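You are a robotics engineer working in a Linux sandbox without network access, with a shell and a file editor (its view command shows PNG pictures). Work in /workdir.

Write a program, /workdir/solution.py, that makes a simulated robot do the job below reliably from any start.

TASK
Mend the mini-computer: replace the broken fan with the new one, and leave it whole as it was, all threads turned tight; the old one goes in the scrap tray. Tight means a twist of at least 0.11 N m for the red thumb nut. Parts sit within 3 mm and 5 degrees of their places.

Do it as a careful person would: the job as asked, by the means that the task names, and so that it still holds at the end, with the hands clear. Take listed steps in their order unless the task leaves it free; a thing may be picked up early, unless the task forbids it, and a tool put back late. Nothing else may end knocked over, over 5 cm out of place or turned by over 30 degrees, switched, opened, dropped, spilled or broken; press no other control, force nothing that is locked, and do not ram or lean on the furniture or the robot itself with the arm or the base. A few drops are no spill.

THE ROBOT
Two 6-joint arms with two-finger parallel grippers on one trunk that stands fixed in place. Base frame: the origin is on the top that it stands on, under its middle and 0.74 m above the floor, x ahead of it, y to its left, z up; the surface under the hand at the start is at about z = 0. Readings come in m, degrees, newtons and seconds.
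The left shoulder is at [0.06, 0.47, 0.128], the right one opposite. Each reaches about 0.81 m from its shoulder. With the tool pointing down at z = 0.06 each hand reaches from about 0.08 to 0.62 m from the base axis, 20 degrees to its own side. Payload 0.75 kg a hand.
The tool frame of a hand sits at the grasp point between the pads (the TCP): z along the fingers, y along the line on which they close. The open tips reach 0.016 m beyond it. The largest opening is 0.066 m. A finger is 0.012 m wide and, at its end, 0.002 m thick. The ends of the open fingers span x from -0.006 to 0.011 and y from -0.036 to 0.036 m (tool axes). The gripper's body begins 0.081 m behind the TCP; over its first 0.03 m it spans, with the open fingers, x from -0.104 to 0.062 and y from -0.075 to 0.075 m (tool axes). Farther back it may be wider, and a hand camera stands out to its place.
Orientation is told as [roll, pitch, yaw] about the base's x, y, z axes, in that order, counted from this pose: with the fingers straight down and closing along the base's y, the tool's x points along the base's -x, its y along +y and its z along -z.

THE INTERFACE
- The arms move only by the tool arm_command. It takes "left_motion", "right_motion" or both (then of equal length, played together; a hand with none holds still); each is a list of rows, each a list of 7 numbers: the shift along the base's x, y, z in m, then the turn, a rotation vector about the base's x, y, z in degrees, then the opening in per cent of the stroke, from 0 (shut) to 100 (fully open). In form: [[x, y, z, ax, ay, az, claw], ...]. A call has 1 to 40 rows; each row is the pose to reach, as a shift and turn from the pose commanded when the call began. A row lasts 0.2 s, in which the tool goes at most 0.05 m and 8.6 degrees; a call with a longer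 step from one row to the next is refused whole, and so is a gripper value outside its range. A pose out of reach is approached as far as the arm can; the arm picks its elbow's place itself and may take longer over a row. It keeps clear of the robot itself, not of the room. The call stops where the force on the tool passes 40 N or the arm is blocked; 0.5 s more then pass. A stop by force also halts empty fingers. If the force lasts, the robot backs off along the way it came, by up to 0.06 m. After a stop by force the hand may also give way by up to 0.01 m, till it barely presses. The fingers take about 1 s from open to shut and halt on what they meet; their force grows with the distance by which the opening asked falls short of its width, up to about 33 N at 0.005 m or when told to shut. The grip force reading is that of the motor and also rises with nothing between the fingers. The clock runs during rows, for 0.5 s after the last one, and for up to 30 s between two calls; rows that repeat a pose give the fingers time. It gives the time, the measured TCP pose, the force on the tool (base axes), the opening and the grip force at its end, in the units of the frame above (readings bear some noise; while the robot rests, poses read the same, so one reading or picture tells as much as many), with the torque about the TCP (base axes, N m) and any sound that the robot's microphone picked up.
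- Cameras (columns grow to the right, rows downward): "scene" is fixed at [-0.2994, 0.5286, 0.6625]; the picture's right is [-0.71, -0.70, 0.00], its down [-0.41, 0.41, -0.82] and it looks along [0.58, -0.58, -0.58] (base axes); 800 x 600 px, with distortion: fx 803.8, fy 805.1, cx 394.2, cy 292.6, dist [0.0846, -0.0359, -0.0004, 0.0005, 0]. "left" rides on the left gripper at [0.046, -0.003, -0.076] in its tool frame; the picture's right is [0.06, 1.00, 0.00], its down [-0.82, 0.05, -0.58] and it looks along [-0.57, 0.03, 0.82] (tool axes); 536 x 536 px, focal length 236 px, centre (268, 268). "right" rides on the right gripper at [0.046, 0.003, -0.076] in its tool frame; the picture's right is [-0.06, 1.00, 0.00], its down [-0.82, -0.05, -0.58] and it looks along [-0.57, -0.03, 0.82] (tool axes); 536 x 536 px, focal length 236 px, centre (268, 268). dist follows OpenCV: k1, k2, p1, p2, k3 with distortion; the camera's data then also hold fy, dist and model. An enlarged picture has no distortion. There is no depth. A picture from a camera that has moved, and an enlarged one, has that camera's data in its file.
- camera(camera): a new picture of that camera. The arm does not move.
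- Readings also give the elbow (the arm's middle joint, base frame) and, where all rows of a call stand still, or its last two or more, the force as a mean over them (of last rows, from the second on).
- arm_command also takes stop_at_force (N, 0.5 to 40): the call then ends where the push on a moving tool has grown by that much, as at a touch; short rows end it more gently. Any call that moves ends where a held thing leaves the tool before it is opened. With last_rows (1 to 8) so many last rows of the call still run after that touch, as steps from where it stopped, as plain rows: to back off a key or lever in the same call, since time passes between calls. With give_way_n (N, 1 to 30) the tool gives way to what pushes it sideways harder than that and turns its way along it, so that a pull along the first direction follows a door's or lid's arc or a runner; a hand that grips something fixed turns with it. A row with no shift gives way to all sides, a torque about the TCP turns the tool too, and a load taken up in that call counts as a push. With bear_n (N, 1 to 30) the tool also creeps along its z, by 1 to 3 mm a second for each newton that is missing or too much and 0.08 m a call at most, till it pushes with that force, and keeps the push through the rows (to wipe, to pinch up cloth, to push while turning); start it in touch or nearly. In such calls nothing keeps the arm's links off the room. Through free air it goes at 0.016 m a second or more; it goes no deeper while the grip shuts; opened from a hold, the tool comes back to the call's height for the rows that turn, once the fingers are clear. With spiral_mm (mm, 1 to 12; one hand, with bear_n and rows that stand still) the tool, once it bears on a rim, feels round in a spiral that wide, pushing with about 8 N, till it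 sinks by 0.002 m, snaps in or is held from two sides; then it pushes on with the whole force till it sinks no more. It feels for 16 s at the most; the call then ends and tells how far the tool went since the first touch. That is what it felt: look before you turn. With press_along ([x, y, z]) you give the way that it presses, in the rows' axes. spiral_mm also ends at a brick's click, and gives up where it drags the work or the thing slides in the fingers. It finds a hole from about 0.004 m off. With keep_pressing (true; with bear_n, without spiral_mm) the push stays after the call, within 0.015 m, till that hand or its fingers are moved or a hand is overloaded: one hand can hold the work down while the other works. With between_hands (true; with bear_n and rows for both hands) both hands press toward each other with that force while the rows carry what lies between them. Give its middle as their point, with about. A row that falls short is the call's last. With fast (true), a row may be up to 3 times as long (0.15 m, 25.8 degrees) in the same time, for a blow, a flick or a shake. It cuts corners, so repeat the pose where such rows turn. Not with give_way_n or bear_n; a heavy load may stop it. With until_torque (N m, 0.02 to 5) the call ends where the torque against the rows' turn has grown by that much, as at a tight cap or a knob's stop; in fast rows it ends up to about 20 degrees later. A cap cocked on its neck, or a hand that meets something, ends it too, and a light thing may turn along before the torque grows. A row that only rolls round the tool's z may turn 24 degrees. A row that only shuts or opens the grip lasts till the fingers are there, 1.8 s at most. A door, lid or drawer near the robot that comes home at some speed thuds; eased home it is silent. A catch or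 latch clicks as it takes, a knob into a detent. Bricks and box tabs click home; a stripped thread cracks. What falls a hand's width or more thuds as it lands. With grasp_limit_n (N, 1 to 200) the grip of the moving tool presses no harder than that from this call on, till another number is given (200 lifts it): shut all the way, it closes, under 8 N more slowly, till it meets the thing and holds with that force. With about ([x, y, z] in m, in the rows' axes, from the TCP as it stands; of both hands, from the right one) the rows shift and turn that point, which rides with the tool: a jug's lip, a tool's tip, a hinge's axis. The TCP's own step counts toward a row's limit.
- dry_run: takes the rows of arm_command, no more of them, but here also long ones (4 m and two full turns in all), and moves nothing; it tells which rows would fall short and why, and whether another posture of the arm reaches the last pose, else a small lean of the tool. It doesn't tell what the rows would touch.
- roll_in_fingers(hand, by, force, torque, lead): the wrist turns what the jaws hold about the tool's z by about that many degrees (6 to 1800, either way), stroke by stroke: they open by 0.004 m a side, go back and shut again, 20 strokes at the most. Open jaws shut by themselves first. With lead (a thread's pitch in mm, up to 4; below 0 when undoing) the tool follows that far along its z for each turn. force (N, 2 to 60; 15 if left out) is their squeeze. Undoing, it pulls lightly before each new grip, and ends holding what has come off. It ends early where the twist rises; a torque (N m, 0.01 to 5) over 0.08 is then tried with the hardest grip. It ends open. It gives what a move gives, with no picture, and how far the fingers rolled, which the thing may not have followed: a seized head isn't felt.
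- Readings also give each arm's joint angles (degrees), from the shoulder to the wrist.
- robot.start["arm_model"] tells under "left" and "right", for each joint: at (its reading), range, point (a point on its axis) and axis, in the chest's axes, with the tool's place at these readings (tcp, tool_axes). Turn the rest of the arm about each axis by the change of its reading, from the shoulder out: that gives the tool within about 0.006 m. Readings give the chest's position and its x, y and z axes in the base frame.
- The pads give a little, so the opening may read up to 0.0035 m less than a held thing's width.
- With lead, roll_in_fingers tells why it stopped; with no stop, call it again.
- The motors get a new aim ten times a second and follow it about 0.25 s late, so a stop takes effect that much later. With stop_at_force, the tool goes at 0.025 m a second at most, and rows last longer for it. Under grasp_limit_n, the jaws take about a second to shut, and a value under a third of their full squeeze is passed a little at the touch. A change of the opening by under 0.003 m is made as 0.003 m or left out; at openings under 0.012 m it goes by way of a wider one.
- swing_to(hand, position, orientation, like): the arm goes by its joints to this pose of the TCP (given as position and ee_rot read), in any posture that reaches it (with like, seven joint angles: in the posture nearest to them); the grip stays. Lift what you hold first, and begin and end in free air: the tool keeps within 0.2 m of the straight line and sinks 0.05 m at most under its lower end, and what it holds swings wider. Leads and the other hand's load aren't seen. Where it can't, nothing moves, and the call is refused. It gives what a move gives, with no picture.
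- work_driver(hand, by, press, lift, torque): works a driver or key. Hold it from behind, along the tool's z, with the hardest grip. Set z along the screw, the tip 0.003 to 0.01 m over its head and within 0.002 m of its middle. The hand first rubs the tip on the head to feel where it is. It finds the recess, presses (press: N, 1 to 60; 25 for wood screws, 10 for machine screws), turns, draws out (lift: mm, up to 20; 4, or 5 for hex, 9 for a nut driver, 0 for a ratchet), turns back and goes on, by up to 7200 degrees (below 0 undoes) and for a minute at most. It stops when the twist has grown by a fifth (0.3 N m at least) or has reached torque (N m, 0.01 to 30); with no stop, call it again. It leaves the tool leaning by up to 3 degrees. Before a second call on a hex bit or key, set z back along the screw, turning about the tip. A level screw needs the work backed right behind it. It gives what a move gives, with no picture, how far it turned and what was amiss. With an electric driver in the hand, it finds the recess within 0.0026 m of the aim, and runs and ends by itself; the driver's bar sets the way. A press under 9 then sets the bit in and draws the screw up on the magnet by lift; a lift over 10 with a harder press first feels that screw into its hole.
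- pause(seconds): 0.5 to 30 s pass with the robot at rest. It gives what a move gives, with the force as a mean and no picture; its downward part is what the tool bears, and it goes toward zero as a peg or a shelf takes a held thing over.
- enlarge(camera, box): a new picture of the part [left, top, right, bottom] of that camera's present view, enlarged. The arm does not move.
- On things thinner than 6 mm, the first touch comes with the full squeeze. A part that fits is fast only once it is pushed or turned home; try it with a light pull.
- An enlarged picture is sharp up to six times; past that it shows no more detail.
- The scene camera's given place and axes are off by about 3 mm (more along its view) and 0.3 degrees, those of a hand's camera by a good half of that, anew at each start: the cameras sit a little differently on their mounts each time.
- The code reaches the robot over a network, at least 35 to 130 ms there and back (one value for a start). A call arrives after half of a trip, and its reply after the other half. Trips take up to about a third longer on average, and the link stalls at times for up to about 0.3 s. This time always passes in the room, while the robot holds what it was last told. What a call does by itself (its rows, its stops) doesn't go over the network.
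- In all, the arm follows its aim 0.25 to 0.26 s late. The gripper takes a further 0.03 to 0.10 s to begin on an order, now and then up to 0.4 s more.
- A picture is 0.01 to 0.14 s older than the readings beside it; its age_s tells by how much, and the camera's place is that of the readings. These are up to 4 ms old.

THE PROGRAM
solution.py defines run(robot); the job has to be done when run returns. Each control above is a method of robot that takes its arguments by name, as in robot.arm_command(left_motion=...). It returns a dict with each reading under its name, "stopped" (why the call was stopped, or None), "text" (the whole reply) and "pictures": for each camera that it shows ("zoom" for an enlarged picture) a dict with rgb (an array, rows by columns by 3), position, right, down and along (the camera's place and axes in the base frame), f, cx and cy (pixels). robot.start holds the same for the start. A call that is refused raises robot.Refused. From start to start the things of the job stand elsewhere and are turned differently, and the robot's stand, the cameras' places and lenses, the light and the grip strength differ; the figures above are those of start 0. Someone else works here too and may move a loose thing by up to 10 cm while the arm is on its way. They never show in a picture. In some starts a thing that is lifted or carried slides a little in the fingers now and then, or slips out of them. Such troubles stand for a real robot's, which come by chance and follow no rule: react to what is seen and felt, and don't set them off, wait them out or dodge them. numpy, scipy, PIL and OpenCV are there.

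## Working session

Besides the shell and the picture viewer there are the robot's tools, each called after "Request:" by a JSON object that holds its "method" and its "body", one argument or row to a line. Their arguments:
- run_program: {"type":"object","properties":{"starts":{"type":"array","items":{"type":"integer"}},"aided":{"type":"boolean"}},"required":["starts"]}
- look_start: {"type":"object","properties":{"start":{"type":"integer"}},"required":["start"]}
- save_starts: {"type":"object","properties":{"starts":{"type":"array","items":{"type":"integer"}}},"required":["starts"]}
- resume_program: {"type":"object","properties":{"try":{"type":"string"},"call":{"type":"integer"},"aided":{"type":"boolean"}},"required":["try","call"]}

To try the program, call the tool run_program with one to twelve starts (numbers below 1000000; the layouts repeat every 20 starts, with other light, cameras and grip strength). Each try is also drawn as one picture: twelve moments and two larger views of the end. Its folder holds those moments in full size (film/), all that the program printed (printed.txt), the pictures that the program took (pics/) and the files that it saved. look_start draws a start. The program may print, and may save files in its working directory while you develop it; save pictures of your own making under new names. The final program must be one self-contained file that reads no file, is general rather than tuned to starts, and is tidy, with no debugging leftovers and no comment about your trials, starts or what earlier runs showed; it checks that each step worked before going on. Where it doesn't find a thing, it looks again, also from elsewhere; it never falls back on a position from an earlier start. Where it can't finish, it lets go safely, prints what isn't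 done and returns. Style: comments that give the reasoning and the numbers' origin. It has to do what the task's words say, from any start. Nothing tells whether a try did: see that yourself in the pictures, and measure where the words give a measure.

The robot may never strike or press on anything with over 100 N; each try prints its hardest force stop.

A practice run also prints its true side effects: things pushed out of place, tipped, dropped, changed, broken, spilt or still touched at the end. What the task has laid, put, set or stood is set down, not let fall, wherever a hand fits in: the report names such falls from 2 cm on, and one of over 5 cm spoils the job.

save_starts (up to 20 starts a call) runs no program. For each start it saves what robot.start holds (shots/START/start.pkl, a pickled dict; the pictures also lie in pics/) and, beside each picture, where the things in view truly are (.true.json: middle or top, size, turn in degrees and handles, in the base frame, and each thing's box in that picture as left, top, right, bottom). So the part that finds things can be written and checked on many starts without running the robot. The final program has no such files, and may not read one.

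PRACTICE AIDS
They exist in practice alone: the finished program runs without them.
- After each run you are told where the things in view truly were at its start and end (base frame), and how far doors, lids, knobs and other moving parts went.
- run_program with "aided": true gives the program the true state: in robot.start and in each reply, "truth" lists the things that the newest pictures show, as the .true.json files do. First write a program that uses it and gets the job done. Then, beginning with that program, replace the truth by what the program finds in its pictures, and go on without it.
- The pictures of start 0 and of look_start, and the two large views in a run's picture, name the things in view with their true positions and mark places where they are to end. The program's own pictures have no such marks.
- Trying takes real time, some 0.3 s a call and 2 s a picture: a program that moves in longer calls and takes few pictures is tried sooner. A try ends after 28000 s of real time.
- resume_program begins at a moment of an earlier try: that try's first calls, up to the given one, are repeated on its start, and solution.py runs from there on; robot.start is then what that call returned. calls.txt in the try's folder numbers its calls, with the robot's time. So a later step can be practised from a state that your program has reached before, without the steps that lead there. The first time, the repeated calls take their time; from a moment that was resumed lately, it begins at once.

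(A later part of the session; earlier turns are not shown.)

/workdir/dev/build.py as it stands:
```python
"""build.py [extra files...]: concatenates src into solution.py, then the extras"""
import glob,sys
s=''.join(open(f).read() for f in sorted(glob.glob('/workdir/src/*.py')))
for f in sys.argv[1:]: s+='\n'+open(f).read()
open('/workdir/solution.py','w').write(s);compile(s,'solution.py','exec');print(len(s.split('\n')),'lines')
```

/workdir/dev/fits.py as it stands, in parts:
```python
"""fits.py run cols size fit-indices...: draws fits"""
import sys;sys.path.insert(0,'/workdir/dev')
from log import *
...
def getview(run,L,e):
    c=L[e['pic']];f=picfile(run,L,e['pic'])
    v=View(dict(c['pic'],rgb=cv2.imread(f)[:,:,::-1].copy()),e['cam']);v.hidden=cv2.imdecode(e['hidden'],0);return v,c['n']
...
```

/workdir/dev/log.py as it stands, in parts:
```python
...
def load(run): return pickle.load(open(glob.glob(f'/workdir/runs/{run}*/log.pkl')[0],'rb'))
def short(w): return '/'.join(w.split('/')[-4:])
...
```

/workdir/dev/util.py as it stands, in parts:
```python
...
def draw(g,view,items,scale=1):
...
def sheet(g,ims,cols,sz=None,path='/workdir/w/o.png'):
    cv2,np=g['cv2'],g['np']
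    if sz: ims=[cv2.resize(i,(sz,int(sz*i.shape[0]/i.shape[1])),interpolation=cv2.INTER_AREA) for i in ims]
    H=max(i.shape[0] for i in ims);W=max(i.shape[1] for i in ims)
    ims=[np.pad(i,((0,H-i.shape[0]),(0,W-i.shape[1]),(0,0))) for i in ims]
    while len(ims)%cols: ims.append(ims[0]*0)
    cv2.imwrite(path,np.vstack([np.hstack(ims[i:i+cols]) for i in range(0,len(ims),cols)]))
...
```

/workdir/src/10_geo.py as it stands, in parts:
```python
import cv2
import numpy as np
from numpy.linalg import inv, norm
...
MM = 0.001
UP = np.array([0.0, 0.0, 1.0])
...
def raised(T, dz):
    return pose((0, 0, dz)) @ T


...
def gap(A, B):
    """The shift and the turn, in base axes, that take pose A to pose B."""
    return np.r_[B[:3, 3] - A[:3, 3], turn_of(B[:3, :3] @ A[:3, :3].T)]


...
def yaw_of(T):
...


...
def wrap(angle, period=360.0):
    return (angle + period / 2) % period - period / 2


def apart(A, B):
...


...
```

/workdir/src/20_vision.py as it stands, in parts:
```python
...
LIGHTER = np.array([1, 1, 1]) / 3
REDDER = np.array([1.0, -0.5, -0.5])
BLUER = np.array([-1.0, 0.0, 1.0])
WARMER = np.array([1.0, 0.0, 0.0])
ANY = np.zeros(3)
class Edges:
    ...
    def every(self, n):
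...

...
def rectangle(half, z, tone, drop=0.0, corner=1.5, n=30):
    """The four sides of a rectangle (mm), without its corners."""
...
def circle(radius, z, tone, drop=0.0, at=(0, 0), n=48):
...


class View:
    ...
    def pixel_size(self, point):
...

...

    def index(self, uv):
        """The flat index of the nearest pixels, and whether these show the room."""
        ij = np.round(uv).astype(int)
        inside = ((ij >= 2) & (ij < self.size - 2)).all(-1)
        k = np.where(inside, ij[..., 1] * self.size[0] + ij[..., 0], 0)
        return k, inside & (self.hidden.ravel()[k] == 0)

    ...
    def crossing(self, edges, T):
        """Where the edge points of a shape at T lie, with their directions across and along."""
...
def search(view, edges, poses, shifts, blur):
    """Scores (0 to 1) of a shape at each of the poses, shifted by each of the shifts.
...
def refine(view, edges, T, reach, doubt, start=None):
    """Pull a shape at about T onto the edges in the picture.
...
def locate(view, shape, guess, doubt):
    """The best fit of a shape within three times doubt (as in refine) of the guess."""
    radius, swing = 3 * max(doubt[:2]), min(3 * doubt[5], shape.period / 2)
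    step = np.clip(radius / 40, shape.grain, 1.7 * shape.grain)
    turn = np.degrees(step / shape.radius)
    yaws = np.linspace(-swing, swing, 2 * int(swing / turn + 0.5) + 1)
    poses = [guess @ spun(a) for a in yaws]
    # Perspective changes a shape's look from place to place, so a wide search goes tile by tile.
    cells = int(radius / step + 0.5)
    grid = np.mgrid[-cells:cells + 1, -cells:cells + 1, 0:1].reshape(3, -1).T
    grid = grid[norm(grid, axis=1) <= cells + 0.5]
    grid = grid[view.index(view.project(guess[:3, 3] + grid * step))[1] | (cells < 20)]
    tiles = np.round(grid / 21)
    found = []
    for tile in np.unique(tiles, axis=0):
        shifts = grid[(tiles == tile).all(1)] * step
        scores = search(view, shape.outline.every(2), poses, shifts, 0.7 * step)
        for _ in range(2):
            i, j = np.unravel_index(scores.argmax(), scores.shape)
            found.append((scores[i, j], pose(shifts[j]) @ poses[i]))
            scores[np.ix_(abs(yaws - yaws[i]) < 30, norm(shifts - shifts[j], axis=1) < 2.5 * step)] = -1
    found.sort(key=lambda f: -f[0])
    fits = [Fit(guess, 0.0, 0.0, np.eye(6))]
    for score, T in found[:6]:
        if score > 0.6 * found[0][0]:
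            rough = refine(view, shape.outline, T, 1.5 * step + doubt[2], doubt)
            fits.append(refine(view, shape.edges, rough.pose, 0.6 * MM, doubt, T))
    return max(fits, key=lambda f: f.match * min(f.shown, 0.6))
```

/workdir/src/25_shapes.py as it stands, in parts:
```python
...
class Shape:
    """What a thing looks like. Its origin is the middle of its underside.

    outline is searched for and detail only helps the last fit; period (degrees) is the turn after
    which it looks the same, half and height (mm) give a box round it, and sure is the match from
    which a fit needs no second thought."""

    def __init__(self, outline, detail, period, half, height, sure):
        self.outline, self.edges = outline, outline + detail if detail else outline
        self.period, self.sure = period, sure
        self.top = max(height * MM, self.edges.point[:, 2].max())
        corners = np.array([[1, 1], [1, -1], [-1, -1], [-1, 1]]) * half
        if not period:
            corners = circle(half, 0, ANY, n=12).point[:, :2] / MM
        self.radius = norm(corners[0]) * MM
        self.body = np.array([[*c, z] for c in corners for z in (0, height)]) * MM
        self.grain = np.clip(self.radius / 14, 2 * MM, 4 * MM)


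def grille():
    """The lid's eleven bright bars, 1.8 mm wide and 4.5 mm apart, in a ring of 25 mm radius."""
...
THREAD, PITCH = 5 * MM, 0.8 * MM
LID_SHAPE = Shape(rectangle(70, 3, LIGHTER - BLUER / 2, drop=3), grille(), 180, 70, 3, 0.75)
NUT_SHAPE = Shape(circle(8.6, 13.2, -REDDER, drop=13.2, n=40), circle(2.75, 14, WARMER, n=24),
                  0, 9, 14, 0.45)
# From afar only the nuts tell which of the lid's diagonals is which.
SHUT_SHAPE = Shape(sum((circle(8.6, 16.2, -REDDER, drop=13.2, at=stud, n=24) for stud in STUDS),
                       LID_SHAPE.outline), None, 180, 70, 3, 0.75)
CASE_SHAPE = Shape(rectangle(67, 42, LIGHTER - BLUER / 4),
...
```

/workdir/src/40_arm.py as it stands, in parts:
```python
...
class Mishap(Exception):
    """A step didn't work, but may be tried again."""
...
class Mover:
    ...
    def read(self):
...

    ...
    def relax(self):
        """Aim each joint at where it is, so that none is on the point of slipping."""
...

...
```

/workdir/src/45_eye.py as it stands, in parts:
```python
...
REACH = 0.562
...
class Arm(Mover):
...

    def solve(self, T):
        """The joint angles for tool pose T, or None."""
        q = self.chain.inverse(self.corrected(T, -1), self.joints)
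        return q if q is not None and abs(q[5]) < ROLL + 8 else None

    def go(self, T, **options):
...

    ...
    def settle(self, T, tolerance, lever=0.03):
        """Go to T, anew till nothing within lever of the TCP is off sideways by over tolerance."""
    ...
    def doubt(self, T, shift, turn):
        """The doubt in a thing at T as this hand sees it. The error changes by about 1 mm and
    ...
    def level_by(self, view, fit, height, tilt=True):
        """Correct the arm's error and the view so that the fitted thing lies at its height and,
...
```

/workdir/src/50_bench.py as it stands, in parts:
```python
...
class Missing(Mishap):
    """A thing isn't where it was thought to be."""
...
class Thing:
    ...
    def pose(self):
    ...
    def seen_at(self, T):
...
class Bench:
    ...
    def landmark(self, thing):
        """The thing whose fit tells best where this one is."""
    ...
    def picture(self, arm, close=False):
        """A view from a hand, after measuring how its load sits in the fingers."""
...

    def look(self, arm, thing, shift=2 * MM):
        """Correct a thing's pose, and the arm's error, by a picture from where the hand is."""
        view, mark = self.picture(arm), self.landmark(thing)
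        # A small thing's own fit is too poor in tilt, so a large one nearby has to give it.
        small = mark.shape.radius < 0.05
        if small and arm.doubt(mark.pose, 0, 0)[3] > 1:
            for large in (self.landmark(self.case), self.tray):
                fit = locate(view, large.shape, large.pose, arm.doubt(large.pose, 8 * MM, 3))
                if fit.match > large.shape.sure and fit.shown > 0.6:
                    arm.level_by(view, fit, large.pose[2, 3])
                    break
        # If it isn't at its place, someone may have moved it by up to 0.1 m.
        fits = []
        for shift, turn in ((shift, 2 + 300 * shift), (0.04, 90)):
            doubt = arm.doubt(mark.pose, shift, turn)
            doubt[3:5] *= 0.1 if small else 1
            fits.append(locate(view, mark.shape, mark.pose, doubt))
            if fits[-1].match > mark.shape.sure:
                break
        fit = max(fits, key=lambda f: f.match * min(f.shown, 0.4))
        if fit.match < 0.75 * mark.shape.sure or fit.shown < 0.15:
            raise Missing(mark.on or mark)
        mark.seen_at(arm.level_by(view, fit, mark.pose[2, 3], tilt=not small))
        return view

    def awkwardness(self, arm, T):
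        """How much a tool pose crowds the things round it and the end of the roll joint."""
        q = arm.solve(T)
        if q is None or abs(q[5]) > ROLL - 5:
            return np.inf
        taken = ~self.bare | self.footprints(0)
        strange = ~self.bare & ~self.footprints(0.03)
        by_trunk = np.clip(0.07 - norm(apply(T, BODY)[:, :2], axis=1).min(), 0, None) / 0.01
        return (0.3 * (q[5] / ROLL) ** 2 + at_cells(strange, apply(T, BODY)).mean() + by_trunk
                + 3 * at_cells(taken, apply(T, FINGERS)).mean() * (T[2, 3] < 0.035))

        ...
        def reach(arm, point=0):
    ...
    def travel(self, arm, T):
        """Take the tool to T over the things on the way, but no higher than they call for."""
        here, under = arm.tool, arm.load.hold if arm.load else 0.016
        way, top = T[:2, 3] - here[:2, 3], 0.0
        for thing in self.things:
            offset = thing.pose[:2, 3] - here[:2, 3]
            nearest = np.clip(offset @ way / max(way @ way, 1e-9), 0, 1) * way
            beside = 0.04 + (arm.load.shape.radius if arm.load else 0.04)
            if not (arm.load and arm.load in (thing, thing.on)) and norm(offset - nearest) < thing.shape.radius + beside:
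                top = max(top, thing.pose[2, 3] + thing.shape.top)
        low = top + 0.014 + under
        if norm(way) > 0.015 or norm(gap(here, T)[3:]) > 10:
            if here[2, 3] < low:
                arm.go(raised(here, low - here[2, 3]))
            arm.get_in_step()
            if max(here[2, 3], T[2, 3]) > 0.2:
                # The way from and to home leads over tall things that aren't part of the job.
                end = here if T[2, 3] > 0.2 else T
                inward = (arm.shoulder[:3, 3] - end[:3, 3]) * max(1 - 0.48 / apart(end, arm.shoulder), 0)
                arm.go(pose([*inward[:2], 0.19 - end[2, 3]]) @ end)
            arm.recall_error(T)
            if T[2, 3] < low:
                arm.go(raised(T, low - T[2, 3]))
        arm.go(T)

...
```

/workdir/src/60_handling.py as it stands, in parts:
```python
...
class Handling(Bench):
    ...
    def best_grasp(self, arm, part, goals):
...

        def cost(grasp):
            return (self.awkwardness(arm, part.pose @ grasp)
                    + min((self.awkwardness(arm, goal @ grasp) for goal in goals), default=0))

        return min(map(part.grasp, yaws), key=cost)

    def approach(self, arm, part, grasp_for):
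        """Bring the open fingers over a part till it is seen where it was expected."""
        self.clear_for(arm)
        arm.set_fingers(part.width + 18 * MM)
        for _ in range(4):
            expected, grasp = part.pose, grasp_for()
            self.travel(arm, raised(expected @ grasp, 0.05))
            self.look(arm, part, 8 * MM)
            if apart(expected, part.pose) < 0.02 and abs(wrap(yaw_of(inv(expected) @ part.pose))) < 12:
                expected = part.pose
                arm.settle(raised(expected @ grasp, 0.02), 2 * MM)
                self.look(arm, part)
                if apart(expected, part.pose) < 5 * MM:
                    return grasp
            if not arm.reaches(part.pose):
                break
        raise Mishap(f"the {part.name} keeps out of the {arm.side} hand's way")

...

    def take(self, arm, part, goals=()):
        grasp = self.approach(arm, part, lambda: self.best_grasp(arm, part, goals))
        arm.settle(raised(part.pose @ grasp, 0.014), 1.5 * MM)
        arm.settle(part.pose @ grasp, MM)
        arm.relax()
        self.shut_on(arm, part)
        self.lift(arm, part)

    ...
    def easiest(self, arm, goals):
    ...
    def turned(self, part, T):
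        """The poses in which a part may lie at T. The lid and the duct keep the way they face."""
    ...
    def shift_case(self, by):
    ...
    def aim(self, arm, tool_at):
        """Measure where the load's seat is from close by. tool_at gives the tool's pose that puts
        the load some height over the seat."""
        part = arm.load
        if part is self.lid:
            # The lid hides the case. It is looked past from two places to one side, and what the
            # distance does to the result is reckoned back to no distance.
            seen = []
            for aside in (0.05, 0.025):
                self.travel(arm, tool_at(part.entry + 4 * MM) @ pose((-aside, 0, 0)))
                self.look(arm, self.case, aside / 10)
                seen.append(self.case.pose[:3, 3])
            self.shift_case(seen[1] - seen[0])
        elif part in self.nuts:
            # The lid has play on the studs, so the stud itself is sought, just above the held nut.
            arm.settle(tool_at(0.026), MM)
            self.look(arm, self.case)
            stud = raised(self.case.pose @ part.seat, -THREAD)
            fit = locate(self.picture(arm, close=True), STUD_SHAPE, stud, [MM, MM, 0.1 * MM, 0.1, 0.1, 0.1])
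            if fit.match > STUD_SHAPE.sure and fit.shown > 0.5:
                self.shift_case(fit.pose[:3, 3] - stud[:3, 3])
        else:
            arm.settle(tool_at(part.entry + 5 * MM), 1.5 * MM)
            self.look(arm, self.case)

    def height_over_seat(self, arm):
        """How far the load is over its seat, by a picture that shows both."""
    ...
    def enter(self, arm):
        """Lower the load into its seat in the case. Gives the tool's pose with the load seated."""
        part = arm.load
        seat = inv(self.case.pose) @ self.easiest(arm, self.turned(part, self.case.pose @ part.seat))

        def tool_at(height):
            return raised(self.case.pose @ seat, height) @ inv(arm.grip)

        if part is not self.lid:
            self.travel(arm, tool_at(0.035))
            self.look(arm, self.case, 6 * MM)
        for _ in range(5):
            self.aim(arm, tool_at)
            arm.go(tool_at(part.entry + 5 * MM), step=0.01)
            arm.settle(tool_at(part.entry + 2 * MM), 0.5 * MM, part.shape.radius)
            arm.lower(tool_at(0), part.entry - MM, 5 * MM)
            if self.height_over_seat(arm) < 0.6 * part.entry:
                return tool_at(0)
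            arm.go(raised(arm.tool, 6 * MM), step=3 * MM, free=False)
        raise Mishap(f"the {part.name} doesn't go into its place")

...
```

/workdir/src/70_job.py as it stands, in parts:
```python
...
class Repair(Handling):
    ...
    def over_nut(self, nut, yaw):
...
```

View /workdir/w/o.png

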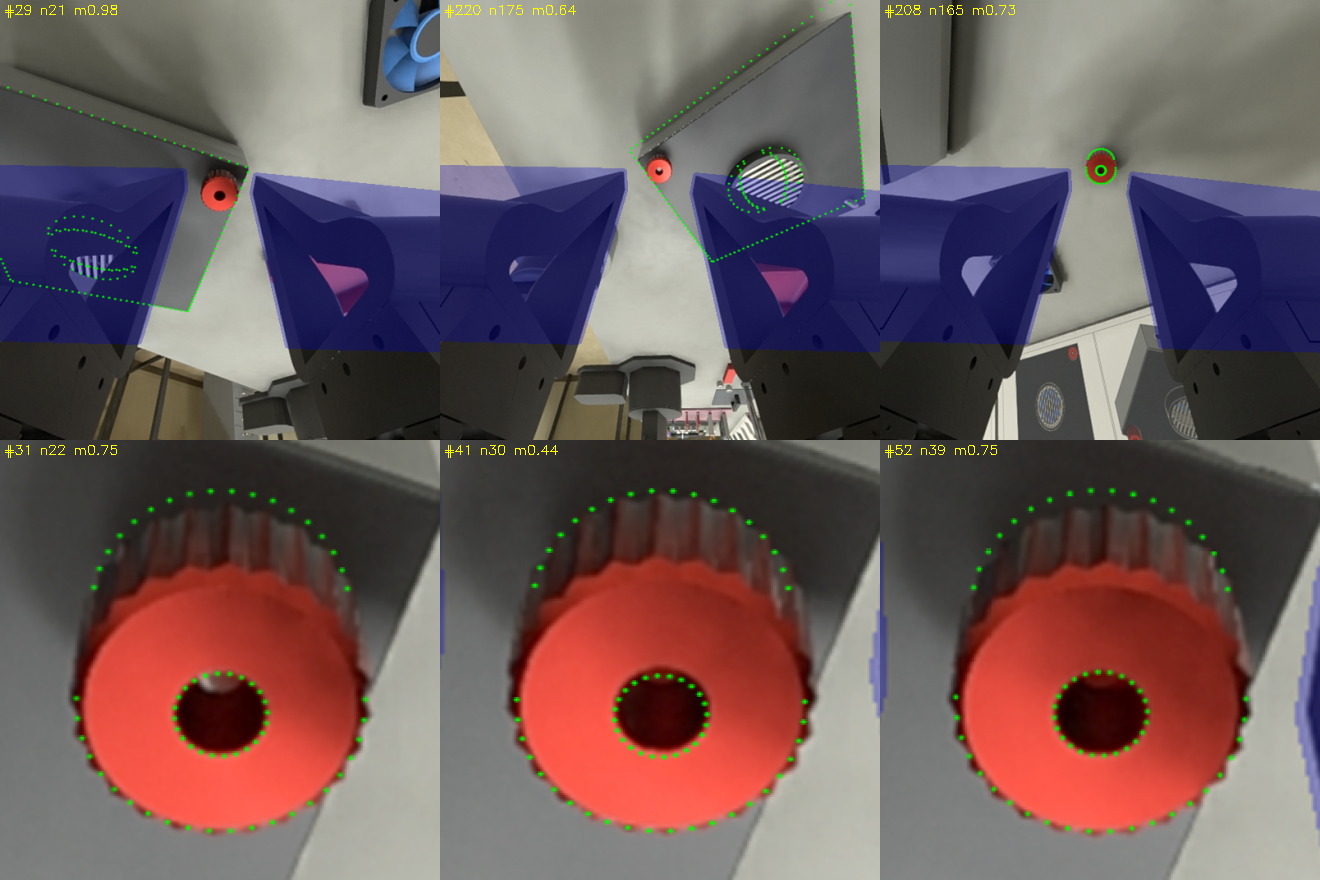

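```bash
cd /workdir; python3 - <<'E'
s=open('src/20_vision.py').read()
s=s.replace('''    def index(self, uv):''','''    def filled(self, gap_width, point):
        """This view with all dark stripes closed that are narrower than gap_width (m) at point."""
        if not gap_width:
            return self
        view, size = copy.copy(self), 2 * int(gap_width / self.pixel_size(point) / 2) + 3
        view.smooth = cv2.morphologyEx(self.smooth, cv2.MORPH_CLOSE,
                                       cv2.getStructuringElement(cv2.MORPH_ELLIPSE, (size, size)))
        view.blurred = {}
        return view

    def index(self, uv):''')
s=s.replace('''    found = []
    for tile in''','''    coarse, found = view.filled(shape.stripes, guess[:3, 3]), []
    for tile in''')
s=s.replace("scores = search(view, shape.outline.every(2)","scores = search(coarse, shape.outline.every(2)")
s=s.replace('''        if score > 0.6 * found[0][0]:
            rough = refine(view, shape.outline, T, 1.5 * step + doubt[2], doubt)
            fits.append(refine(view, shape.edges, rough.pose, 0.6 * MM, doubt, T))
''','''        for reach in (1.5 * step + doubt[2], 0.7 * step) * (score > 0.7 * found[0][0]):
            rough = refine(coarse, shape.outline, T, reach, doubt)
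            fits.append(refine(view, shape.edges, rough.pose, 0.6 * MM, doubt, T))
'''.replace("(score > 0.7 * found[0][0])","int(score > 0.7 * found[0][0])"))
open('src/20_vision.py','w').write(s)
s=open('src/10_geo.py').read().replace("import cv2\n","import copy\n\nimport cv2\n");open('src/10_geo.py','w').write(s)
s=open('src/25_shapes.py').read()
s=s.replace('''    outline is searched for and detail only helps the last fit; period (degrees) is the turn after
    which it looks the same, half and height (mm) give a box round it, and sure is the match from
    which a fit needs no second thought."""

    def __init__(self, outline, detail, period, half, height, sure):
        self.outline, self.edges = outline, outline + detail if detail else outline
        self.period, self.sure = period, sure
''','''    outline is searched for and detail only helps the last fit; period (degrees) is the turn after
    which it looks the same, half and height (mm) give a box round it, and sure is the match from
    which a fit needs no second thought. A patch of stripes is searched for by its outline, with
    the gaps closed, or the fit would lock on to the wrong stripe."""

    def __init__(self, outline, detail, period, half, height, sure, striped=None):
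        self.outline = outline + striped if striped else outline
        self.edges = outline + detail if detail else outline
        self.period, self.sure, self.stripes = period, sure, 4.5 * MM if striped else 0
''')
s=s.replace('''LID_SHAPE = Shape(rectangle(70, 3, LIGHTER - BLUER / 2, drop=3), grille(), 180, 70, 3, 0.75)
NUT_SHAPE = Shape(circle(8.6, 13.2, -REDDER, drop=13.2, n=40), circle(2.75, 14, WARMER, n=24),
                  0, 9, 14, 0.45)''','''LID_EDGES = rectangle(70, 3, LIGHTER - BLUER / 2, drop=3)
LID_SHAPE = Shape(LID_EDGES, grille(), 180, 70, 3, 0.75, striped=circle(24.5, 17, -LIGHTER, n=64))
NUT_SHAPE = Shape(circle(8.7, 13.2, -REDDER, drop=13.2, n=32) + circle(2.8, 14, WARMER, n=16),
                  circle(8.2, 14, ANY, n=32), 0, 9, 14, 0.45)''')
s=s.replace("LID_SHAPE.outline), None","LID_EDGES), None")
open('src/25_shapes.py','w').write(s)
E
cat > dev/refit.py <<'E'
"""refit.py shape runs...: repeats logged fits with the present source"""
import sys;sys.path.insert(0,'/workdir/dev')
from fits import *
import time
a=[x for x in sys.argv[1:] if x[0]!='-'];opt=dict(x[1:].split('=') for x in sys.argv[1:] if x[0]=='-');ims=[]
for run in a[1:]:
    L=load(run);seen=set()
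    for i,e in enumerate(L):
        if e['kind']=='fit' and e['shape']==a[0]+'_SHAPE' and opt.get('w','') in e['where'] and e['match']<float(opt.get('m',9)) and e['pic'] not in seen:
            seen.add(e['pic']);v,n=getview(run,L,e);t=time.time();f=locate(v,G[e['shape']],e['guess'],e['doubt'])
            print(run,'#%d'%i,short(e['where'])[-20:],'m%.2f->%.2f s%.2f'%(e['match'],f.match,f.shown),'d',np.round(gap(e['guess'],f.pose)*[1e3,1e3,1e3,1,1,1],1).tolist(),'sd',np.round(np.sqrt(np.diag(f.spread))*[1e3,1e3,1e3,1,1,1],1).tolist()[2:5],'%.1fs'%(time.time()-t))
            if 'd' in opt:
                E=G[e['shape']].edges;im=draw(G,v,[(E,f.pose)],2);uv=v.crossing(E,f.pose)[1]*2;uv=np.clip(uv,0,1072);c=(uv.max(0)+uv.min(0))/2;h=int(max((uv.max(0)-uv.min(0)).max()*.6,60));im=cv2.getRectSubPix(im,(2*h,2*h),tuple(map(float,c)));im=cv2.resize(im,(int(opt['d']),)*2,interpolation=cv2.INTER_AREA);cv2.putText(im,f"{run[-3:]}#{i} m{f.match:.2f}",(4,14),0,.45,(0,255,255));ims.append(im)
if ims: sheet(G,ims[:int(opt.get('n',20))],1500//int(opt['d']))
E
python3 dev/refit.py LID 017_start5 017_start7 017_start0 -m=0.9; python3 dev/refit.py NUT 017_start7 017_start0
```

```text
017_start5 #22 er_nut/approach/look m0.56->0.83 s0.59 d [5.5, 6.8, -4.5, 0.2, 2.2, 3.2] sd [0.2, 0.1, 0.3] 0.4s
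017_start5 #26 er_nut/approach/look m0.29->0.39 s0.53 d [-0.3, 3.0, -1.9, 0.1, 0.2, -5.0] sd [0.2, 0.3, 0.3] 0.1s
017_start5 #45 er_nut/approach/look m0.57->0.55 s0.59 d [4.7, 7.3, -1.0, 0.0, -0.1, 5.5] sd [0.3, 0.2, 0.3] 0.2s
017_start5 #49 er_nut/approach/look m0.42->0.41 s0.53 d [-0.7, 2.3, -1.3, 0.1, -0.0, -4.3] sd [0.1, 0.2, 0.2] 0.1s
017_start7 #25 er_nut/approach/look m0.86->0.86 s0.45 d [-0.2, -0.8, 0.4, -0.1, 0.0, -0.2] sd [0.1, 0.1, 0.2] 0.1s
017_start7 #29 screw/centre_on/look m0.62->0.95 s0.35 d [-0.5, -0.4, -0.1, -0.1, 0.1, -0.1] sd [0.1, 0.2, 0.2] 0.1s
017_start7 #45 screw/centre_on/look m0.27->0.43 s0.38 d [-1.0, 4.4, -0.5, -0.1, -0.2, -0.3] sd [0.2, 0.2, 0.2] 0.1s
017_start7 #64 er_nut/approach/look m0.32->0.27 s0.57 d [2.8, -8.4, 0.0, 0.0, 0.0, -13.6] sd [0.3, 0.2, 0.3] 0.2s
017_start0 #220 er_nut/approach/look m0.64->0.98 s0.54 d [-0.9, -5.6, 0.7, -0.2, 0.1, 0.2] sd [0.2, 0.2, 0.2] 0.2s
017_start0 #227 er_nut/approach/look m0.57->0.99 s0.57 d [0.3, 0.3, 0.0, 0.0, -0.1, 0.1] sd [0.2, 0.2, 0.1] 0.2s
017_start0 #231 er_nut/approach/look m0.41->0.56 s0.63 d [1.7, -1.8, 0.3, 0.8, 0.2, 0.3] sd [0.4, 0.2, 0.2] 0.2s
017_start0 #256 screw/centre_on/look m0.90->0.90 s0.41 d [0.1, 0.0, 0.1, -0.1, -0.0, -0.1] sd [0.2, 0.2, 0.2] 0.1s
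017_start7 #32 unscrew/centre_on m0.42->0.75 s1.00 d [5.8, 0.7, 1.5, 0.0, 0.0, -0.0] sd [0.2, 0.1, 0.1] 0.4s
017_start0 #31 unscrew/centre_on m0.75->0.79 s1.00 d [0.4, 0.5, 1.5, -0.0, 0.0, -0.0] sd [0.2, 0.1, 0.1] 0.2s
017_start0 #41 unscrew/centre_on m0.44->0.75 s1.00 d [0.4, 0.7, 1.6, -0.0, 0.0, -0.0] sd [0.2, 0.1, 0.1] 0.2s
017_start0 #52 unscrew/centre_on m0.75->0.75 s1.00 d [0.3, 0.4, 1.5, -0.0, 0.0, -0.0] sd [0.2, 0.1, 0.1] 0.1s
017_start0 #65 unscrew/centre_on m0.75->0.79 s1.00 d [0.5, 0.6, 1.8, -0.0, 0.0, -0.0] sd [0.2, 0.1, 0.1] 0.1s
017_start0 #76 unscrew/centre_on m0.75->0.80 s1.00 d [0.5, 0.6, 1.7, -0.0, 0.0, -0.0] sd [0.2, 0.1, 0.1] 0.2s
017_start0 #89 unscrew/centre_on m0.73->0.76 s1.00 d [0.5, 0.6, 1.7, -0.0, 0.0, -0.0] sd [0.2, 0.1, 0.1] 0.2s
017_start0 #97 unscrew/centre_on m0.77->0.76 s1.00 d [0.5, 0.5, 1.6, -0.0, 0.0, -0.0] sd [0.2, 0.1, 0.1] 0.2s
017_start0 #108 unscrew/centre_on m0.77->0.74 s1.00 d [0.5, 0.5, 1.7, -0.0, 0.0, -0.0] sd [0.2, 0.1, 0.1] 0.2s
017_start0 #116 unscrew/centre_on m0.77->0.79 s1.00 d [0.4, 0.5, 1.5, -0.0, 0.0, -0.0] sd [0.2, 0.1, 0.1] 0.2s
017_start0 #127 unscrew/centre_on m0.78->0.76 s1.00 d [0.5, 0.5, 1.6, -0.0, 0.0, -0.0] sd [0.2, 0.1, 0.1] 0.2s
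017_start0 #135 unscrew/centre_on m0.77->0.75 s1.00 d [0.5, 0.5, 1.5, -0.0, 0.0, -0.0] sd [0.2, 0.1, 0.1] 0.1s
017_start0 #143 unscrew/centre_on m0.75->0.76 s1.00 d [0.5, 0.5, 1.6, -0.0, 0.0, -0.0] sd [0.2, 0.1, 0.1] 0.1s
017_start0 #153 unscrew/centre_on m0.77->0.78 s1.00 d [0.5, 0.5, 1.4, -0.0, 0.0, -0.0] sd [0.2, 0.1, 0.1] 0.1s
017_start0 #165 unscrew/centre_on m0.52->0.74 s1.00 d [0.4, 0.5, 1.6, -0.0, 0.0, -0.0] sd [0.3, 0.1, 0.1] 0.1s
017_start0 #175 unscrew/centre_on m0.50->0.74 s1.00 d [0.4, 0.1, 1.5, -0.0, 0.0, -0.0] sd [0.2, 0.1, 0.1] 0.1s
017_start0 #185 unscrew/centre_on m0.42->0.75 s1.00 d [0.3, 0.1, 1.2, -0.0, 0.0, -0.0] sd [0.2, 0.1, 0.1] 0.1s
017_start0 #191 picture/inspect_load m0.76->0.84 s0.70 d [2.5, 0.9, 0.4, 0.1, -0.2, 0.0] sd [0.5, 0.6, 0.6] 0.1s
017_start0 #197 picture/inspect_load m0.78->0.75 s0.70 d [-0.1, 0.1, 0.3, -0.1, -0.2, 0.0] sd [0.6, 0.6, 0.6] 0.1s
017_start0 #208 nscrew/set_down/look m0.73->0.54 s1.00 d [-0.2, 0.2, 0.6, 0.0, 0.0, -0.0] sd [0.9, 0.1, 0.1] 0.1s
017_start0 #258 unscrew/centre_on m0.00->0.06 s1.00 d [-1.5, 0.1, -0.6, 0.0, 0.0, -0.0] sd [1.1, 0.1, 0.1] 0.1s
```

```bash
cd /workdir; python3 dev/log.py 017_start0 175 202| cut -c1-150 | grep -v "travel"; cat > w/v1.py <<'E'
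import sys;sys.path.insert(0,'/workdir/dev')
from fits import *
ims=[]
for run,i in(('017_start5',22),('017_start7',25),('017_start0',231),('017_start0',256),('017_start0',258),('017_start5',45)):
    L=load(run);e=L[i];v,n=getview(run,L,e);f=locate(v,G[e['shape']],e['guess'],e['doubt']);ims.append(draw(G,v,[(G[e['shape']].edges,f.pose)])[:380])
sheet(G,ims,3,536)
E
python3 w/v1.py
```

```text
   175 fit#220 ome_over_nut/approach/look LID (180.3 76.6 42.6 y-62.2 t0.1) d [-5.1, 2.1, 0.6, -0.1, 0.0, 0.2] m0.64 s0.58
   175 fit#221 ome_over_nut/approach/look LID (180.3 76.5 42.6 y-62.2 t0.1) d [-5.0, 2.1, 0.6, -0.1, 0.0, 0.2] m0.64 s0.58
176 t208 crew/come_over_nut/approach/settle l 4 (101.4 100.1 84.5 y-99.7 t0.2) F [0, 0, 2] Tz -0.02 w35.6   
   177 fit#224 ome_over_nut/approach/look LID (184.4 68.3 42.1 y-62.3 t0.2) d [4.1, -8.4, 0.1, -0.1, 0.1, -0.1] m0.96 s0.28
   179 fit#227 ome_over_nut/approach/look LID (181.1 75.5 41.9 y-62.3 t0.4) d [-3.4, 7.2, -0.1, 0.1, -0.3, -0.0] m0.57 s0.61
   179 fit#228 ome_over_nut/approach/look LID (181.3 75.0 42.1 y-152.5 t0.4) d [-3.2, 6.7, 0.1, 0.1, -0.4, -90.2] m0.62 s0.60
   181 fit#231 ome_over_nut/approach/look LID (189.0 79.4 44.0 y-155.6 t2.2) d [8.0, 4.2, 2.0, -0.8, 2.0, -3.1] m0.41 s0.64
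   181 fit#232 ome_over_nut/approach/look LID (202.5 33.6 40.8 y-151.7 t0.3) d [21.5, -41.7, -1.2, 0.1, -0.2, 0.7] m0.23 s0.67
   181 MISHAP unscrew/come_over_nut/approach/look/__init__ ("the case isn't where it was",)
   186 fit#239 recover/_s/survey/find LID (188.7 72.7 37.6 y120.2 t0.3) d [-91.3, 12.7, -4.4, -0.3, 0.2, -87.4] m0.93 s1.00
190 t231 come_over_nut/approach/set_fingers l 1 (296.3 422.9 250.3 y-0.2 t0.0) F [3, 0, 1] Tz -0.02 w35.6   
   193 fit#249 ome_over_nut/approach/look LID (186.2 75.9 42.1 y117.7 t0.1) d [-2.6, 3.2, 0.1, 0.1, -0.1, -2.5] m1.00 s0.52
194 t241 crew/come_over_nut/approach/settle l 3 (263.8 51.8 84.1 y-162.2 t0.1) F [0, -2, 2] Tz 0.00 w35.6   
   195 fit#252 ome_over_nut/approach/look LID (186.0 75.7 42.0 y117.7 t0.0) d [-0.1, -0.2, -0.0, -0.0, -0.0, -0.0] m0.99 s0.49
196 t242 unscrew/come_over_nut/settle l 1 (262.9 51.6 76.4 y-160.1 t0.3) F [1, -1, 2] Tz -0.02 w35.6   
197 t243 unscrew/come_over_nut/settle l 2 (264.5 51.4 62.9 y-159.9 t0.3) F [-1, -1, 3] Tz -0.02 w35.6   
   198 fit#256 unscrew/centre_on/look LID (186.0 75.7 42.1 y117.7 t0.1) d [0.1, 0.0, 0.1, -0.1, -0.0, -0.0] m0.90 s0.41
   199 fit#258 unscrew/centre_on NUT (264.3 51.3 45.0 y117.7 t0.0) d [0.0, 0.0, 0.0, 0.0, 0.0, 0.0] m0.00 s0.00
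   199 MISHAP unscrew/centre_on ("a nut isn't on its stud",)
```

View /workdir/w/o.png

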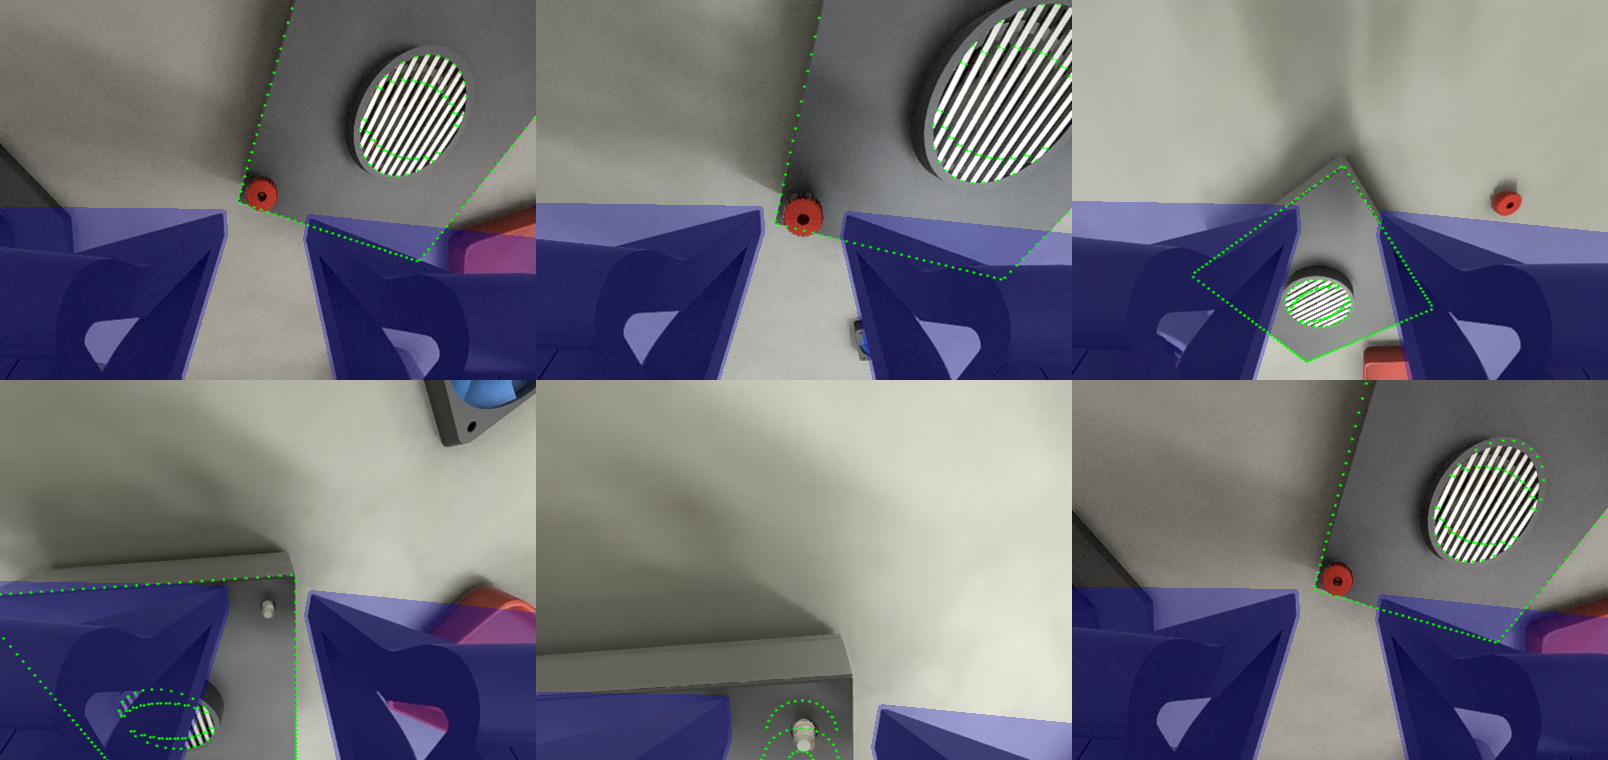

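```bash
cd /workdir; python3 - <<'E'
s=open('src/50_bench.py').read()
old=s[s.index("    def look(self"):s.index("    def awkwardness")]
new='''    def look(self, arm, thing, shift=2 * MM, mark=None):
        """Correct a thing's pose, and the arm's error, by a picture from where the hand is."""
        mark = mark or self.landmark(thing)
        view = self.picture(arm, close=mark in self.nuts)
        # A small thing's own fit is too poor in tilt, so a large one nearby has to give it.
        small = mark.shape.radius < 0.05
        if small and mark not in self.nuts and arm.doubt(mark.pose, 0, 0)[3] > 1:
            for large in (self.landmark(self.case), self.tray):
                fit = locate(view, large.shape, large.pose, arm.doubt(large.pose, 8 * MM, 3))
                if fit.match > large.shape.sure and fit.shown > 0.6:
                    arm.level_by(view, fit, large.pose[2, 3])
                    break
        # If it isn't at its place, someone may have moved it by up to 0.1 m.
        for doubt in (arm.doubt(mark.pose, shift, 2 + 300 * shift), [0.04, 0.04, 4 * MM, 2.5, 2.5, 15]):
            fit = locate(view, mark.shape, mark.pose, doubt * np.where(small, [1, 1, 1, 0.1, 0.1, 1], 1))
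            if fit.match > mark.shape.sure and fit.shown > 0.25:
                mark.seen_at(arm.level_by(view, fit, mark.pose[2, 3], tilt=not small))
                return view
        raise Missing(mark.on or mark)

    def overlook(self, arm, T):
        """Take a hand, turned as in T, to where its camera sees the whole case, and look."""
        T = pose(self.case.pose[:3, 3] + 0.15 * UP - T[:3, 3]) @ T @ pose((-0.03, 0, 0))
        self.travel(arm, arm.within(T, REACH - 0.02))
        self.look(arm, self.case, 8 * MM)

'''
s=s.replace(old,new)
s=s.replace('''                end = here if T[2, 3] > 0.2 else T
                inward = (arm.shoulder[:3, 3] - end[:3, 3]) * max(1 - 0.48 / apart(end, arm.shoulder), 0)
                arm.go(pose([*inward[:2], 0.19 - end[2, 3]]) @ end)
''','''                end = arm.within(here if T[2, 3] > 0.2 else T, 0.48)
                arm.go(raised(end, 0.19 - end[2, 3]))
''')
open('src/50_bench.py','w').write(s)
s=open('src/45_eye.py').read()
s=s.replace('''    def solve(self, T):''','''    def within(self, T, reach):
        """T, drawn in toward the shoulder if it lies beyond this reach."""
        inward = (self.shoulder - T)[:3, 3] * [1, 1, 0] * max(1 - reach / apart(T, self.shoulder), 0)
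        return pose(inward) @ T

    def solve(self, T):''')
open('src/45_eye.py','w').write(s)
s=open('src/60_handling.py').read()
s=s.replace('''            self.travel(arm, raised(expected @ grasp, 0.05))
            self.look(arm, part, 8 * MM)
            if apart(expected, part.pose) < 0.02 and abs(wrap(yaw_of(inv(expected) @ part.pose))) < 12:
                expected = part.pose
                arm.settle(raised(expected @ grasp, 0.02), 2 * MM)
                self.look(arm, part)
''','''            if part in self.nuts and part.on:
                self.overlook(arm, expected @ grasp)
            else:
                self.travel(arm, raised(expected @ grasp, 0.05))
                self.look(arm, part, 8 * MM)
            if apart(expected, part.pose) < 0.025 and abs(wrap(yaw_of(inv(expected) @ part.pose))) < 12:
                expected = part.pose
                self.travel(arm, raised(expected @ grasp, 0.02))
                self.look(arm, part, 3 * MM, part if part in self.nuts else None)
''')
s=s.replace('''        if part is not self.lid:
            self.travel(arm, tool_at(0.035))
            self.look(arm, self.case, 6 * MM)
''','''        if part in self.nuts:
            self.overlook(arm, tool_at(0))
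            self.travel(arm, tool_at(0.026))
        elif part is not self.lid:
            self.travel(arm, tool_at(0.035))
            self.look(arm, self.case, 6 * MM)
''')
s=s.replace('''        seat = inv(self.case.pose) @ self.easiest(arm, self.turned(part, self.case.pose @ part.seat))
''','''        goals = self.turned(part, self.case.pose @ part.seat)
        if part in self.nuts:
            # Only the grille tells the height at a corner of the lid, so the camera has to be on that side.
            goals = [goal for goal in goals if (arm.grip @ inv(goal) @ self.case.pose)[0, 3] > 0.05]
        seat = inv(self.case.pose) @ self.easiest(arm, goals)
''')
s=s.replace('''        arm.settle(part.pose @ grasp, MM)
        arm.relax()
''','''        arm.settle(part.pose @ grasp, MM)
''')
s=s.replace('''        def cost(grasp):
            return (self.awkwardness(arm, part.pose @ grasp)
                    + min((self.awkwardness(arm, goal @ grasp) for goal in goals), default=0))
''','''        def cost(grasp):
            # A round part can be turned any way at its goal.
            return (self.awkwardness(arm, part.pose @ grasp) + (
                min(self.awkwardness(arm, goal @ grasp) for goal in goals) if part.shape.period else 0))
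''').replace("def take(self, arm, part, goals=()):","def take(self, arm, part, goals):")
open('src/60_handling.py','w').write(s)
s=open('src/70_job.py').read()
s=s.replace('''        self.look(arm, self.case)
        fit = locate(arm.view(close=True), NUT_SHAPE, nut.pose, [MM, MM, 1.5 * MM, 0.1, 0.1, 0.1])
        if fit.match < 0.7 * NUT_SHAPE.sure:
            raise Mishap("a nut isn't on its stud")
        self.shift_case(fit.pose[:3, 3] - nut.pose[:3, 3])
        before = arm.command
        arm.settle(self.over_nut(nut, yaw), 0.8 * MM, 0)
        if arm.command is not before:
            arm.relax()
''','''        fit = locate(arm.view(close=True), NUT_SHAPE, nut.pose, [2 * MM, 2 * MM, 2 * MM, 0.1, 0.1, 0.1])
        if fit.match < NUT_SHAPE.sure:
            raise Missing(self.case)
        self.shift_case(fit.pose[:3, 3] - nut.pose[:3, 3])
        arm.settle(self.over_nut(nut, yaw), 1.2 * MM, 0)
''')
open('src/70_job.py','w').write(s)
E
python3 dev/build.py dev/hook.py
```

```text
1442 lines
```

Request:
{"method": "run_program", "body": {
  "starts": [5,0,7],
  "aided": true
}}

```text
start 5: the program ran to its end; ended at 374 s after 319 calls; force stops 0; side effects: none; picture: runs/018_start5/film.png
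truly, at the start (base frame, m): mini-computer middle [0.245, 0.173, 0.027], turned -89.0 degrees; air duct middle [0.245, 0.173, 0.041], turned -89.0 degrees; computer lid middle [0.245, 0.173, 0.051], turned -89.0 degrees; new fan middle [0.38, 0.227, 0.006], turned -65.0 degrees; red thumb nut middle [0.186, 0.23, 0.052], turned -89.0 degrees; red thumb nut middle [0.304, 0.116, 0.052], turned -89.0 degrees; broken fan middle [0.245, 0.173, 0.03], turned -89.0 degrees; scrap tray top [0.187, -0.014, 0.004], turned 42.0 degrees; server frame middle [0.33, -0.405, 0.068], turned -90.0 degrees; vented panel middle [0.399, -0.615, 0.064], turned -90.0 degrees; front panel middle [0.362, -0.615, 0.064], turned -90.0 degrees; panel holder middle [0.418, -0.615, 0.014], turned -90.0 degrees; server leaflet middle [0.594, -0.345, 0.133], turned -90.0 degrees; hard drive middle [0.305, -0.266, 0.058], turned -90.0 degrees; dust screen middle [0.405, -0.247, 0.056], turned -90.0 degrees; hard drive middle [0.305, -0.222, 0.058], turned -90.0 degrees
truly, at the end (base frame, m): mini-computer middle [0.246, 0.17, 0.027], turned -89.0 degrees; air duct middle [0.246, 0.17, 0.041], turned -89.0 degrees; computer lid middle [0.286, 0.365, 0.009], turned -90.0 degrees; new fan middle [0.38, 0.227, 0.006], turned -65.0 degrees; red thumb nut middle [0.097, 0.221, 0.007], turned -114.0 degrees; red thumb nut middle [0.374, 0.12, 0.007], turned 149.0 degrees; broken fan middle [0.246, 0.17, 0.03], turned -89.0 degrees; scrap tray top [0.187, -0.014, 0.004], turned 42.0 degrees; server frame middle [0.33, -0.405, 0.068], turned -90.0 degrees; hard drive middle [0.305, -0.266, 0.058], turned -90.0 degrees; drive comb middle [0.2, -0.375, 0.008], turned -90.0 degrees; hard drive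 middle [0.305, -0.222, 0.058], turned -90.0 degrees; front panel middle [0.362, -0.615, 0.064], turned -90.0 degrees; dust screen middle [0.405, -0.247, 0.056], turned -90.0 degrees; vented panel middle [0.399, -0.615, 0.064], turned -90.0 degrees; hard drive middle [0.305, -0.178, 0.058], turned -90.0 degrees
While taking out the air duct: the case isn't where it was.
While taking out the air duct: the case isn't where it was.
Not done: taking out the air duct, scrapping the broken fan, pressing in the new fan, putting back the air duct, putting on the lid, screwing on the first nut, screwing on the second nut, putting the case back.
real 502 s, fits 38 s

start 0: the program ran to its end; ended at 473 s after 383 calls; force stops 0; side effects: none; picture: runs/018_start0/film.png
truly, at the start (base frame, m): mini-computer middle [0.187, 0.07, 0.027], turned -62.0 degrees; air duct middle [0.187, 0.07, 0.041], turned -62.0 degrees; computer lid middle [0.187, 0.07, 0.051], turned -62.0 degrees; new fan middle [0.384, 0.017, 0.006], turned 65.0 degrees; red thumb nut middle [0.109, 0.094, 0.052], turned -62.0 degrees; red thumb nut middle [0.265, 0.045, 0.052], turned -62.0 degrees; broken fan middle [0.187, 0.07, 0.03], turned -62.0 degrees; scrap tray top [0.27, -0.114, 0.004], turned 88.0 degrees; hard drive middle [0.355, -0.234, 0.058], turned -90.0 degrees; scrap tray middle [0.27, -0.114, 0.013], turned 88.0 degrees; hard drive middle [0.355, -0.278, 0.058], turned -90.0 degrees; server fan middle [0.455, -0.253, 0.048], turned -90.0 degrees; hard drive middle [0.355, -0.322, 0.058], turned -90.0 degrees; controller card middle [0.261, -0.3, 0.037], turned -90.0 degrees; repair leaflet middle [0.59, 0.056, 0.133], turned -92.0 degrees; drive holder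 middle [0.367, -0.3, 0.012], turned -90.0 degrees
truly, at the end (base frame, m): mini-computer middle [0.187, 0.076, 0.027], turned -57.0 degrees; air duct middle [0.14, 0.24, 0.009], turned -57.0 degrees; computer lid middle [0.295, 0.256, 0.009], turned -58.0 degrees; new fan middle [0.406, 0.159, 0.006], turned 124.0 degrees; red thumb nut middle [0.031, 0.143, 0.007], turned -132.0 degrees; red thumb nut middle [0.341, 0.125, 0.007], turned -120.0 degrees; broken fan middle [0.272, -0.113, 0.01], turned -92.0 degrees; scrap tray top [0.271, -0.114, 0.004], turned 88.0 degrees; hard drive middle [0.355, -0.366, 0.058], turned -90.0 degrees; hard drive middle [0.355, -0.322, 0.058], turned -90.0 degrees; controller card middle [0.261, -0.3, 0.037], turned -90.0 degrees; hard drive middle [0.355, -0.278, 0.058], turned -90.0 degrees; drive comb middle [0.25, -0.475, 0.008], turned -90.0 degrees; server frame middle [0.38, -0.505, 0.068], turned -90.0 degrees; dust screen middle [0.455, -0.347, 0.056], turned -90.0 degrees; hard drive middle [0.355, -0.234, 0.058], turned -90.0 degrees
While pressing in the new fan: the new fan sits badly in the fingers.
While pressing in the new fan: the new fan isn't where it was.
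Not done: pressing in the new fan, putting back the air duct, putting on the lid, screwing on the first nut, screwing on the second nut, putting the case back.
real 586 s, fits 33 s

start 7: the program ran to its end; ended at 446 s after 377 calls; force stops 0; side effects: none; picture: runs/018_start7/film.png
truly, at the start (base frame, m): mini-computer middle [0.392, 0.151, 0.027], turned -82.0 degrees; air duct middle [0.392, 0.151, 0.041], turned -82.0 degrees; computer lid middle [0.392, 0.151, 0.051], turned -82.0 degrees; new fan middle [0.22, 0.07, 0.006], turned -144.0 degrees; red thumb nut middle [0.327, 0.2, 0.052], turned -82.0 degrees; red thumb nut middle [0.458, 0.102, 0.052], turned -82.0 degrees; broken fan middle [0.392, 0.151, 0.03], turned -82.0 degrees; scrap tray top [0.286, -0.106, 0.004], turned 31.0 degrees; scrap tray middle [0.286, -0.106, 0.013], turned 31.0 degrees; hard drive middle [0.355, -0.234, 0.058], turned -90.0 degrees; hard drive middle [0.355, -0.278, 0.058], turned -90.0 degrees; server fan middle [0.455, -0.253, 0.048], turned -90.0 degrees; hard drive middle [0.355, -0.322, 0.058], turned -90.0 degrees; controller card middle [0.261, -0.3, 0.037], turned -90.0 degrees; drive holder middle [0.367, -0.3, 0.012], turned -90.0 degrees; repair leaflet middle [0.65, 0.019, 0.133], turned -90.0 degrees
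truly, at the end (base frame, m): mini-computer middle [0.389, 0.153, 0.027], turned -82.0 degrees; air duct middle [0.136, 0.176, 0.009], turned -81.0 degrees; computer lid middle [0.341, 0.373, 0.009], turned -80.0 degrees; new fan middle [0.22, 0.07, 0.006], turned -144.0 degrees; red thumb nut middle [0.231, 0.203, 0.007], turned -147.0 degrees; red thumb nut middle [0.511, 0.303, 0.007], turned -24.0 degrees; broken fan middle [0.126, -0.002, 0.006], turned -82.0 degrees; scrap tray top [0.286, -0.106, 0.004], turned 31.0 degrees; hard drive middle [0.355, -0.366, 0.058], turned -90.0 degrees; hard drive middle [0.355, -0.322, 0.058], turned -90.0 degrees; controller card middle [0.261, -0.3, 0.037], turned -90.0 degrees; drive comb middle [0.25, -0.475, 0.008], turned -90.0 degrees; hard drive middle [0.355, -0.278, 0.058], turned -90.0 degrees; server frame middle [0.38, -0.505, 0.068], turned -90.0 degrees; dust screen middle [0.455, -0.347, 0.056], turned -90.0 degrees; hard drive middle [0.355, -0.234, 0.058], turned -90.0 degrees
While scrapping the broken fan: the fingers didn't shut on the broken fan.
While scrapping the broken fan: the broken fan isn't where it was.
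Not done: scrapping the broken fan, pressing in the new fan, putting back the air duct, putting on the lid, screwing on the first nut, screwing on the second nut, putting the case back.
real 567 s, fits 31 s
```

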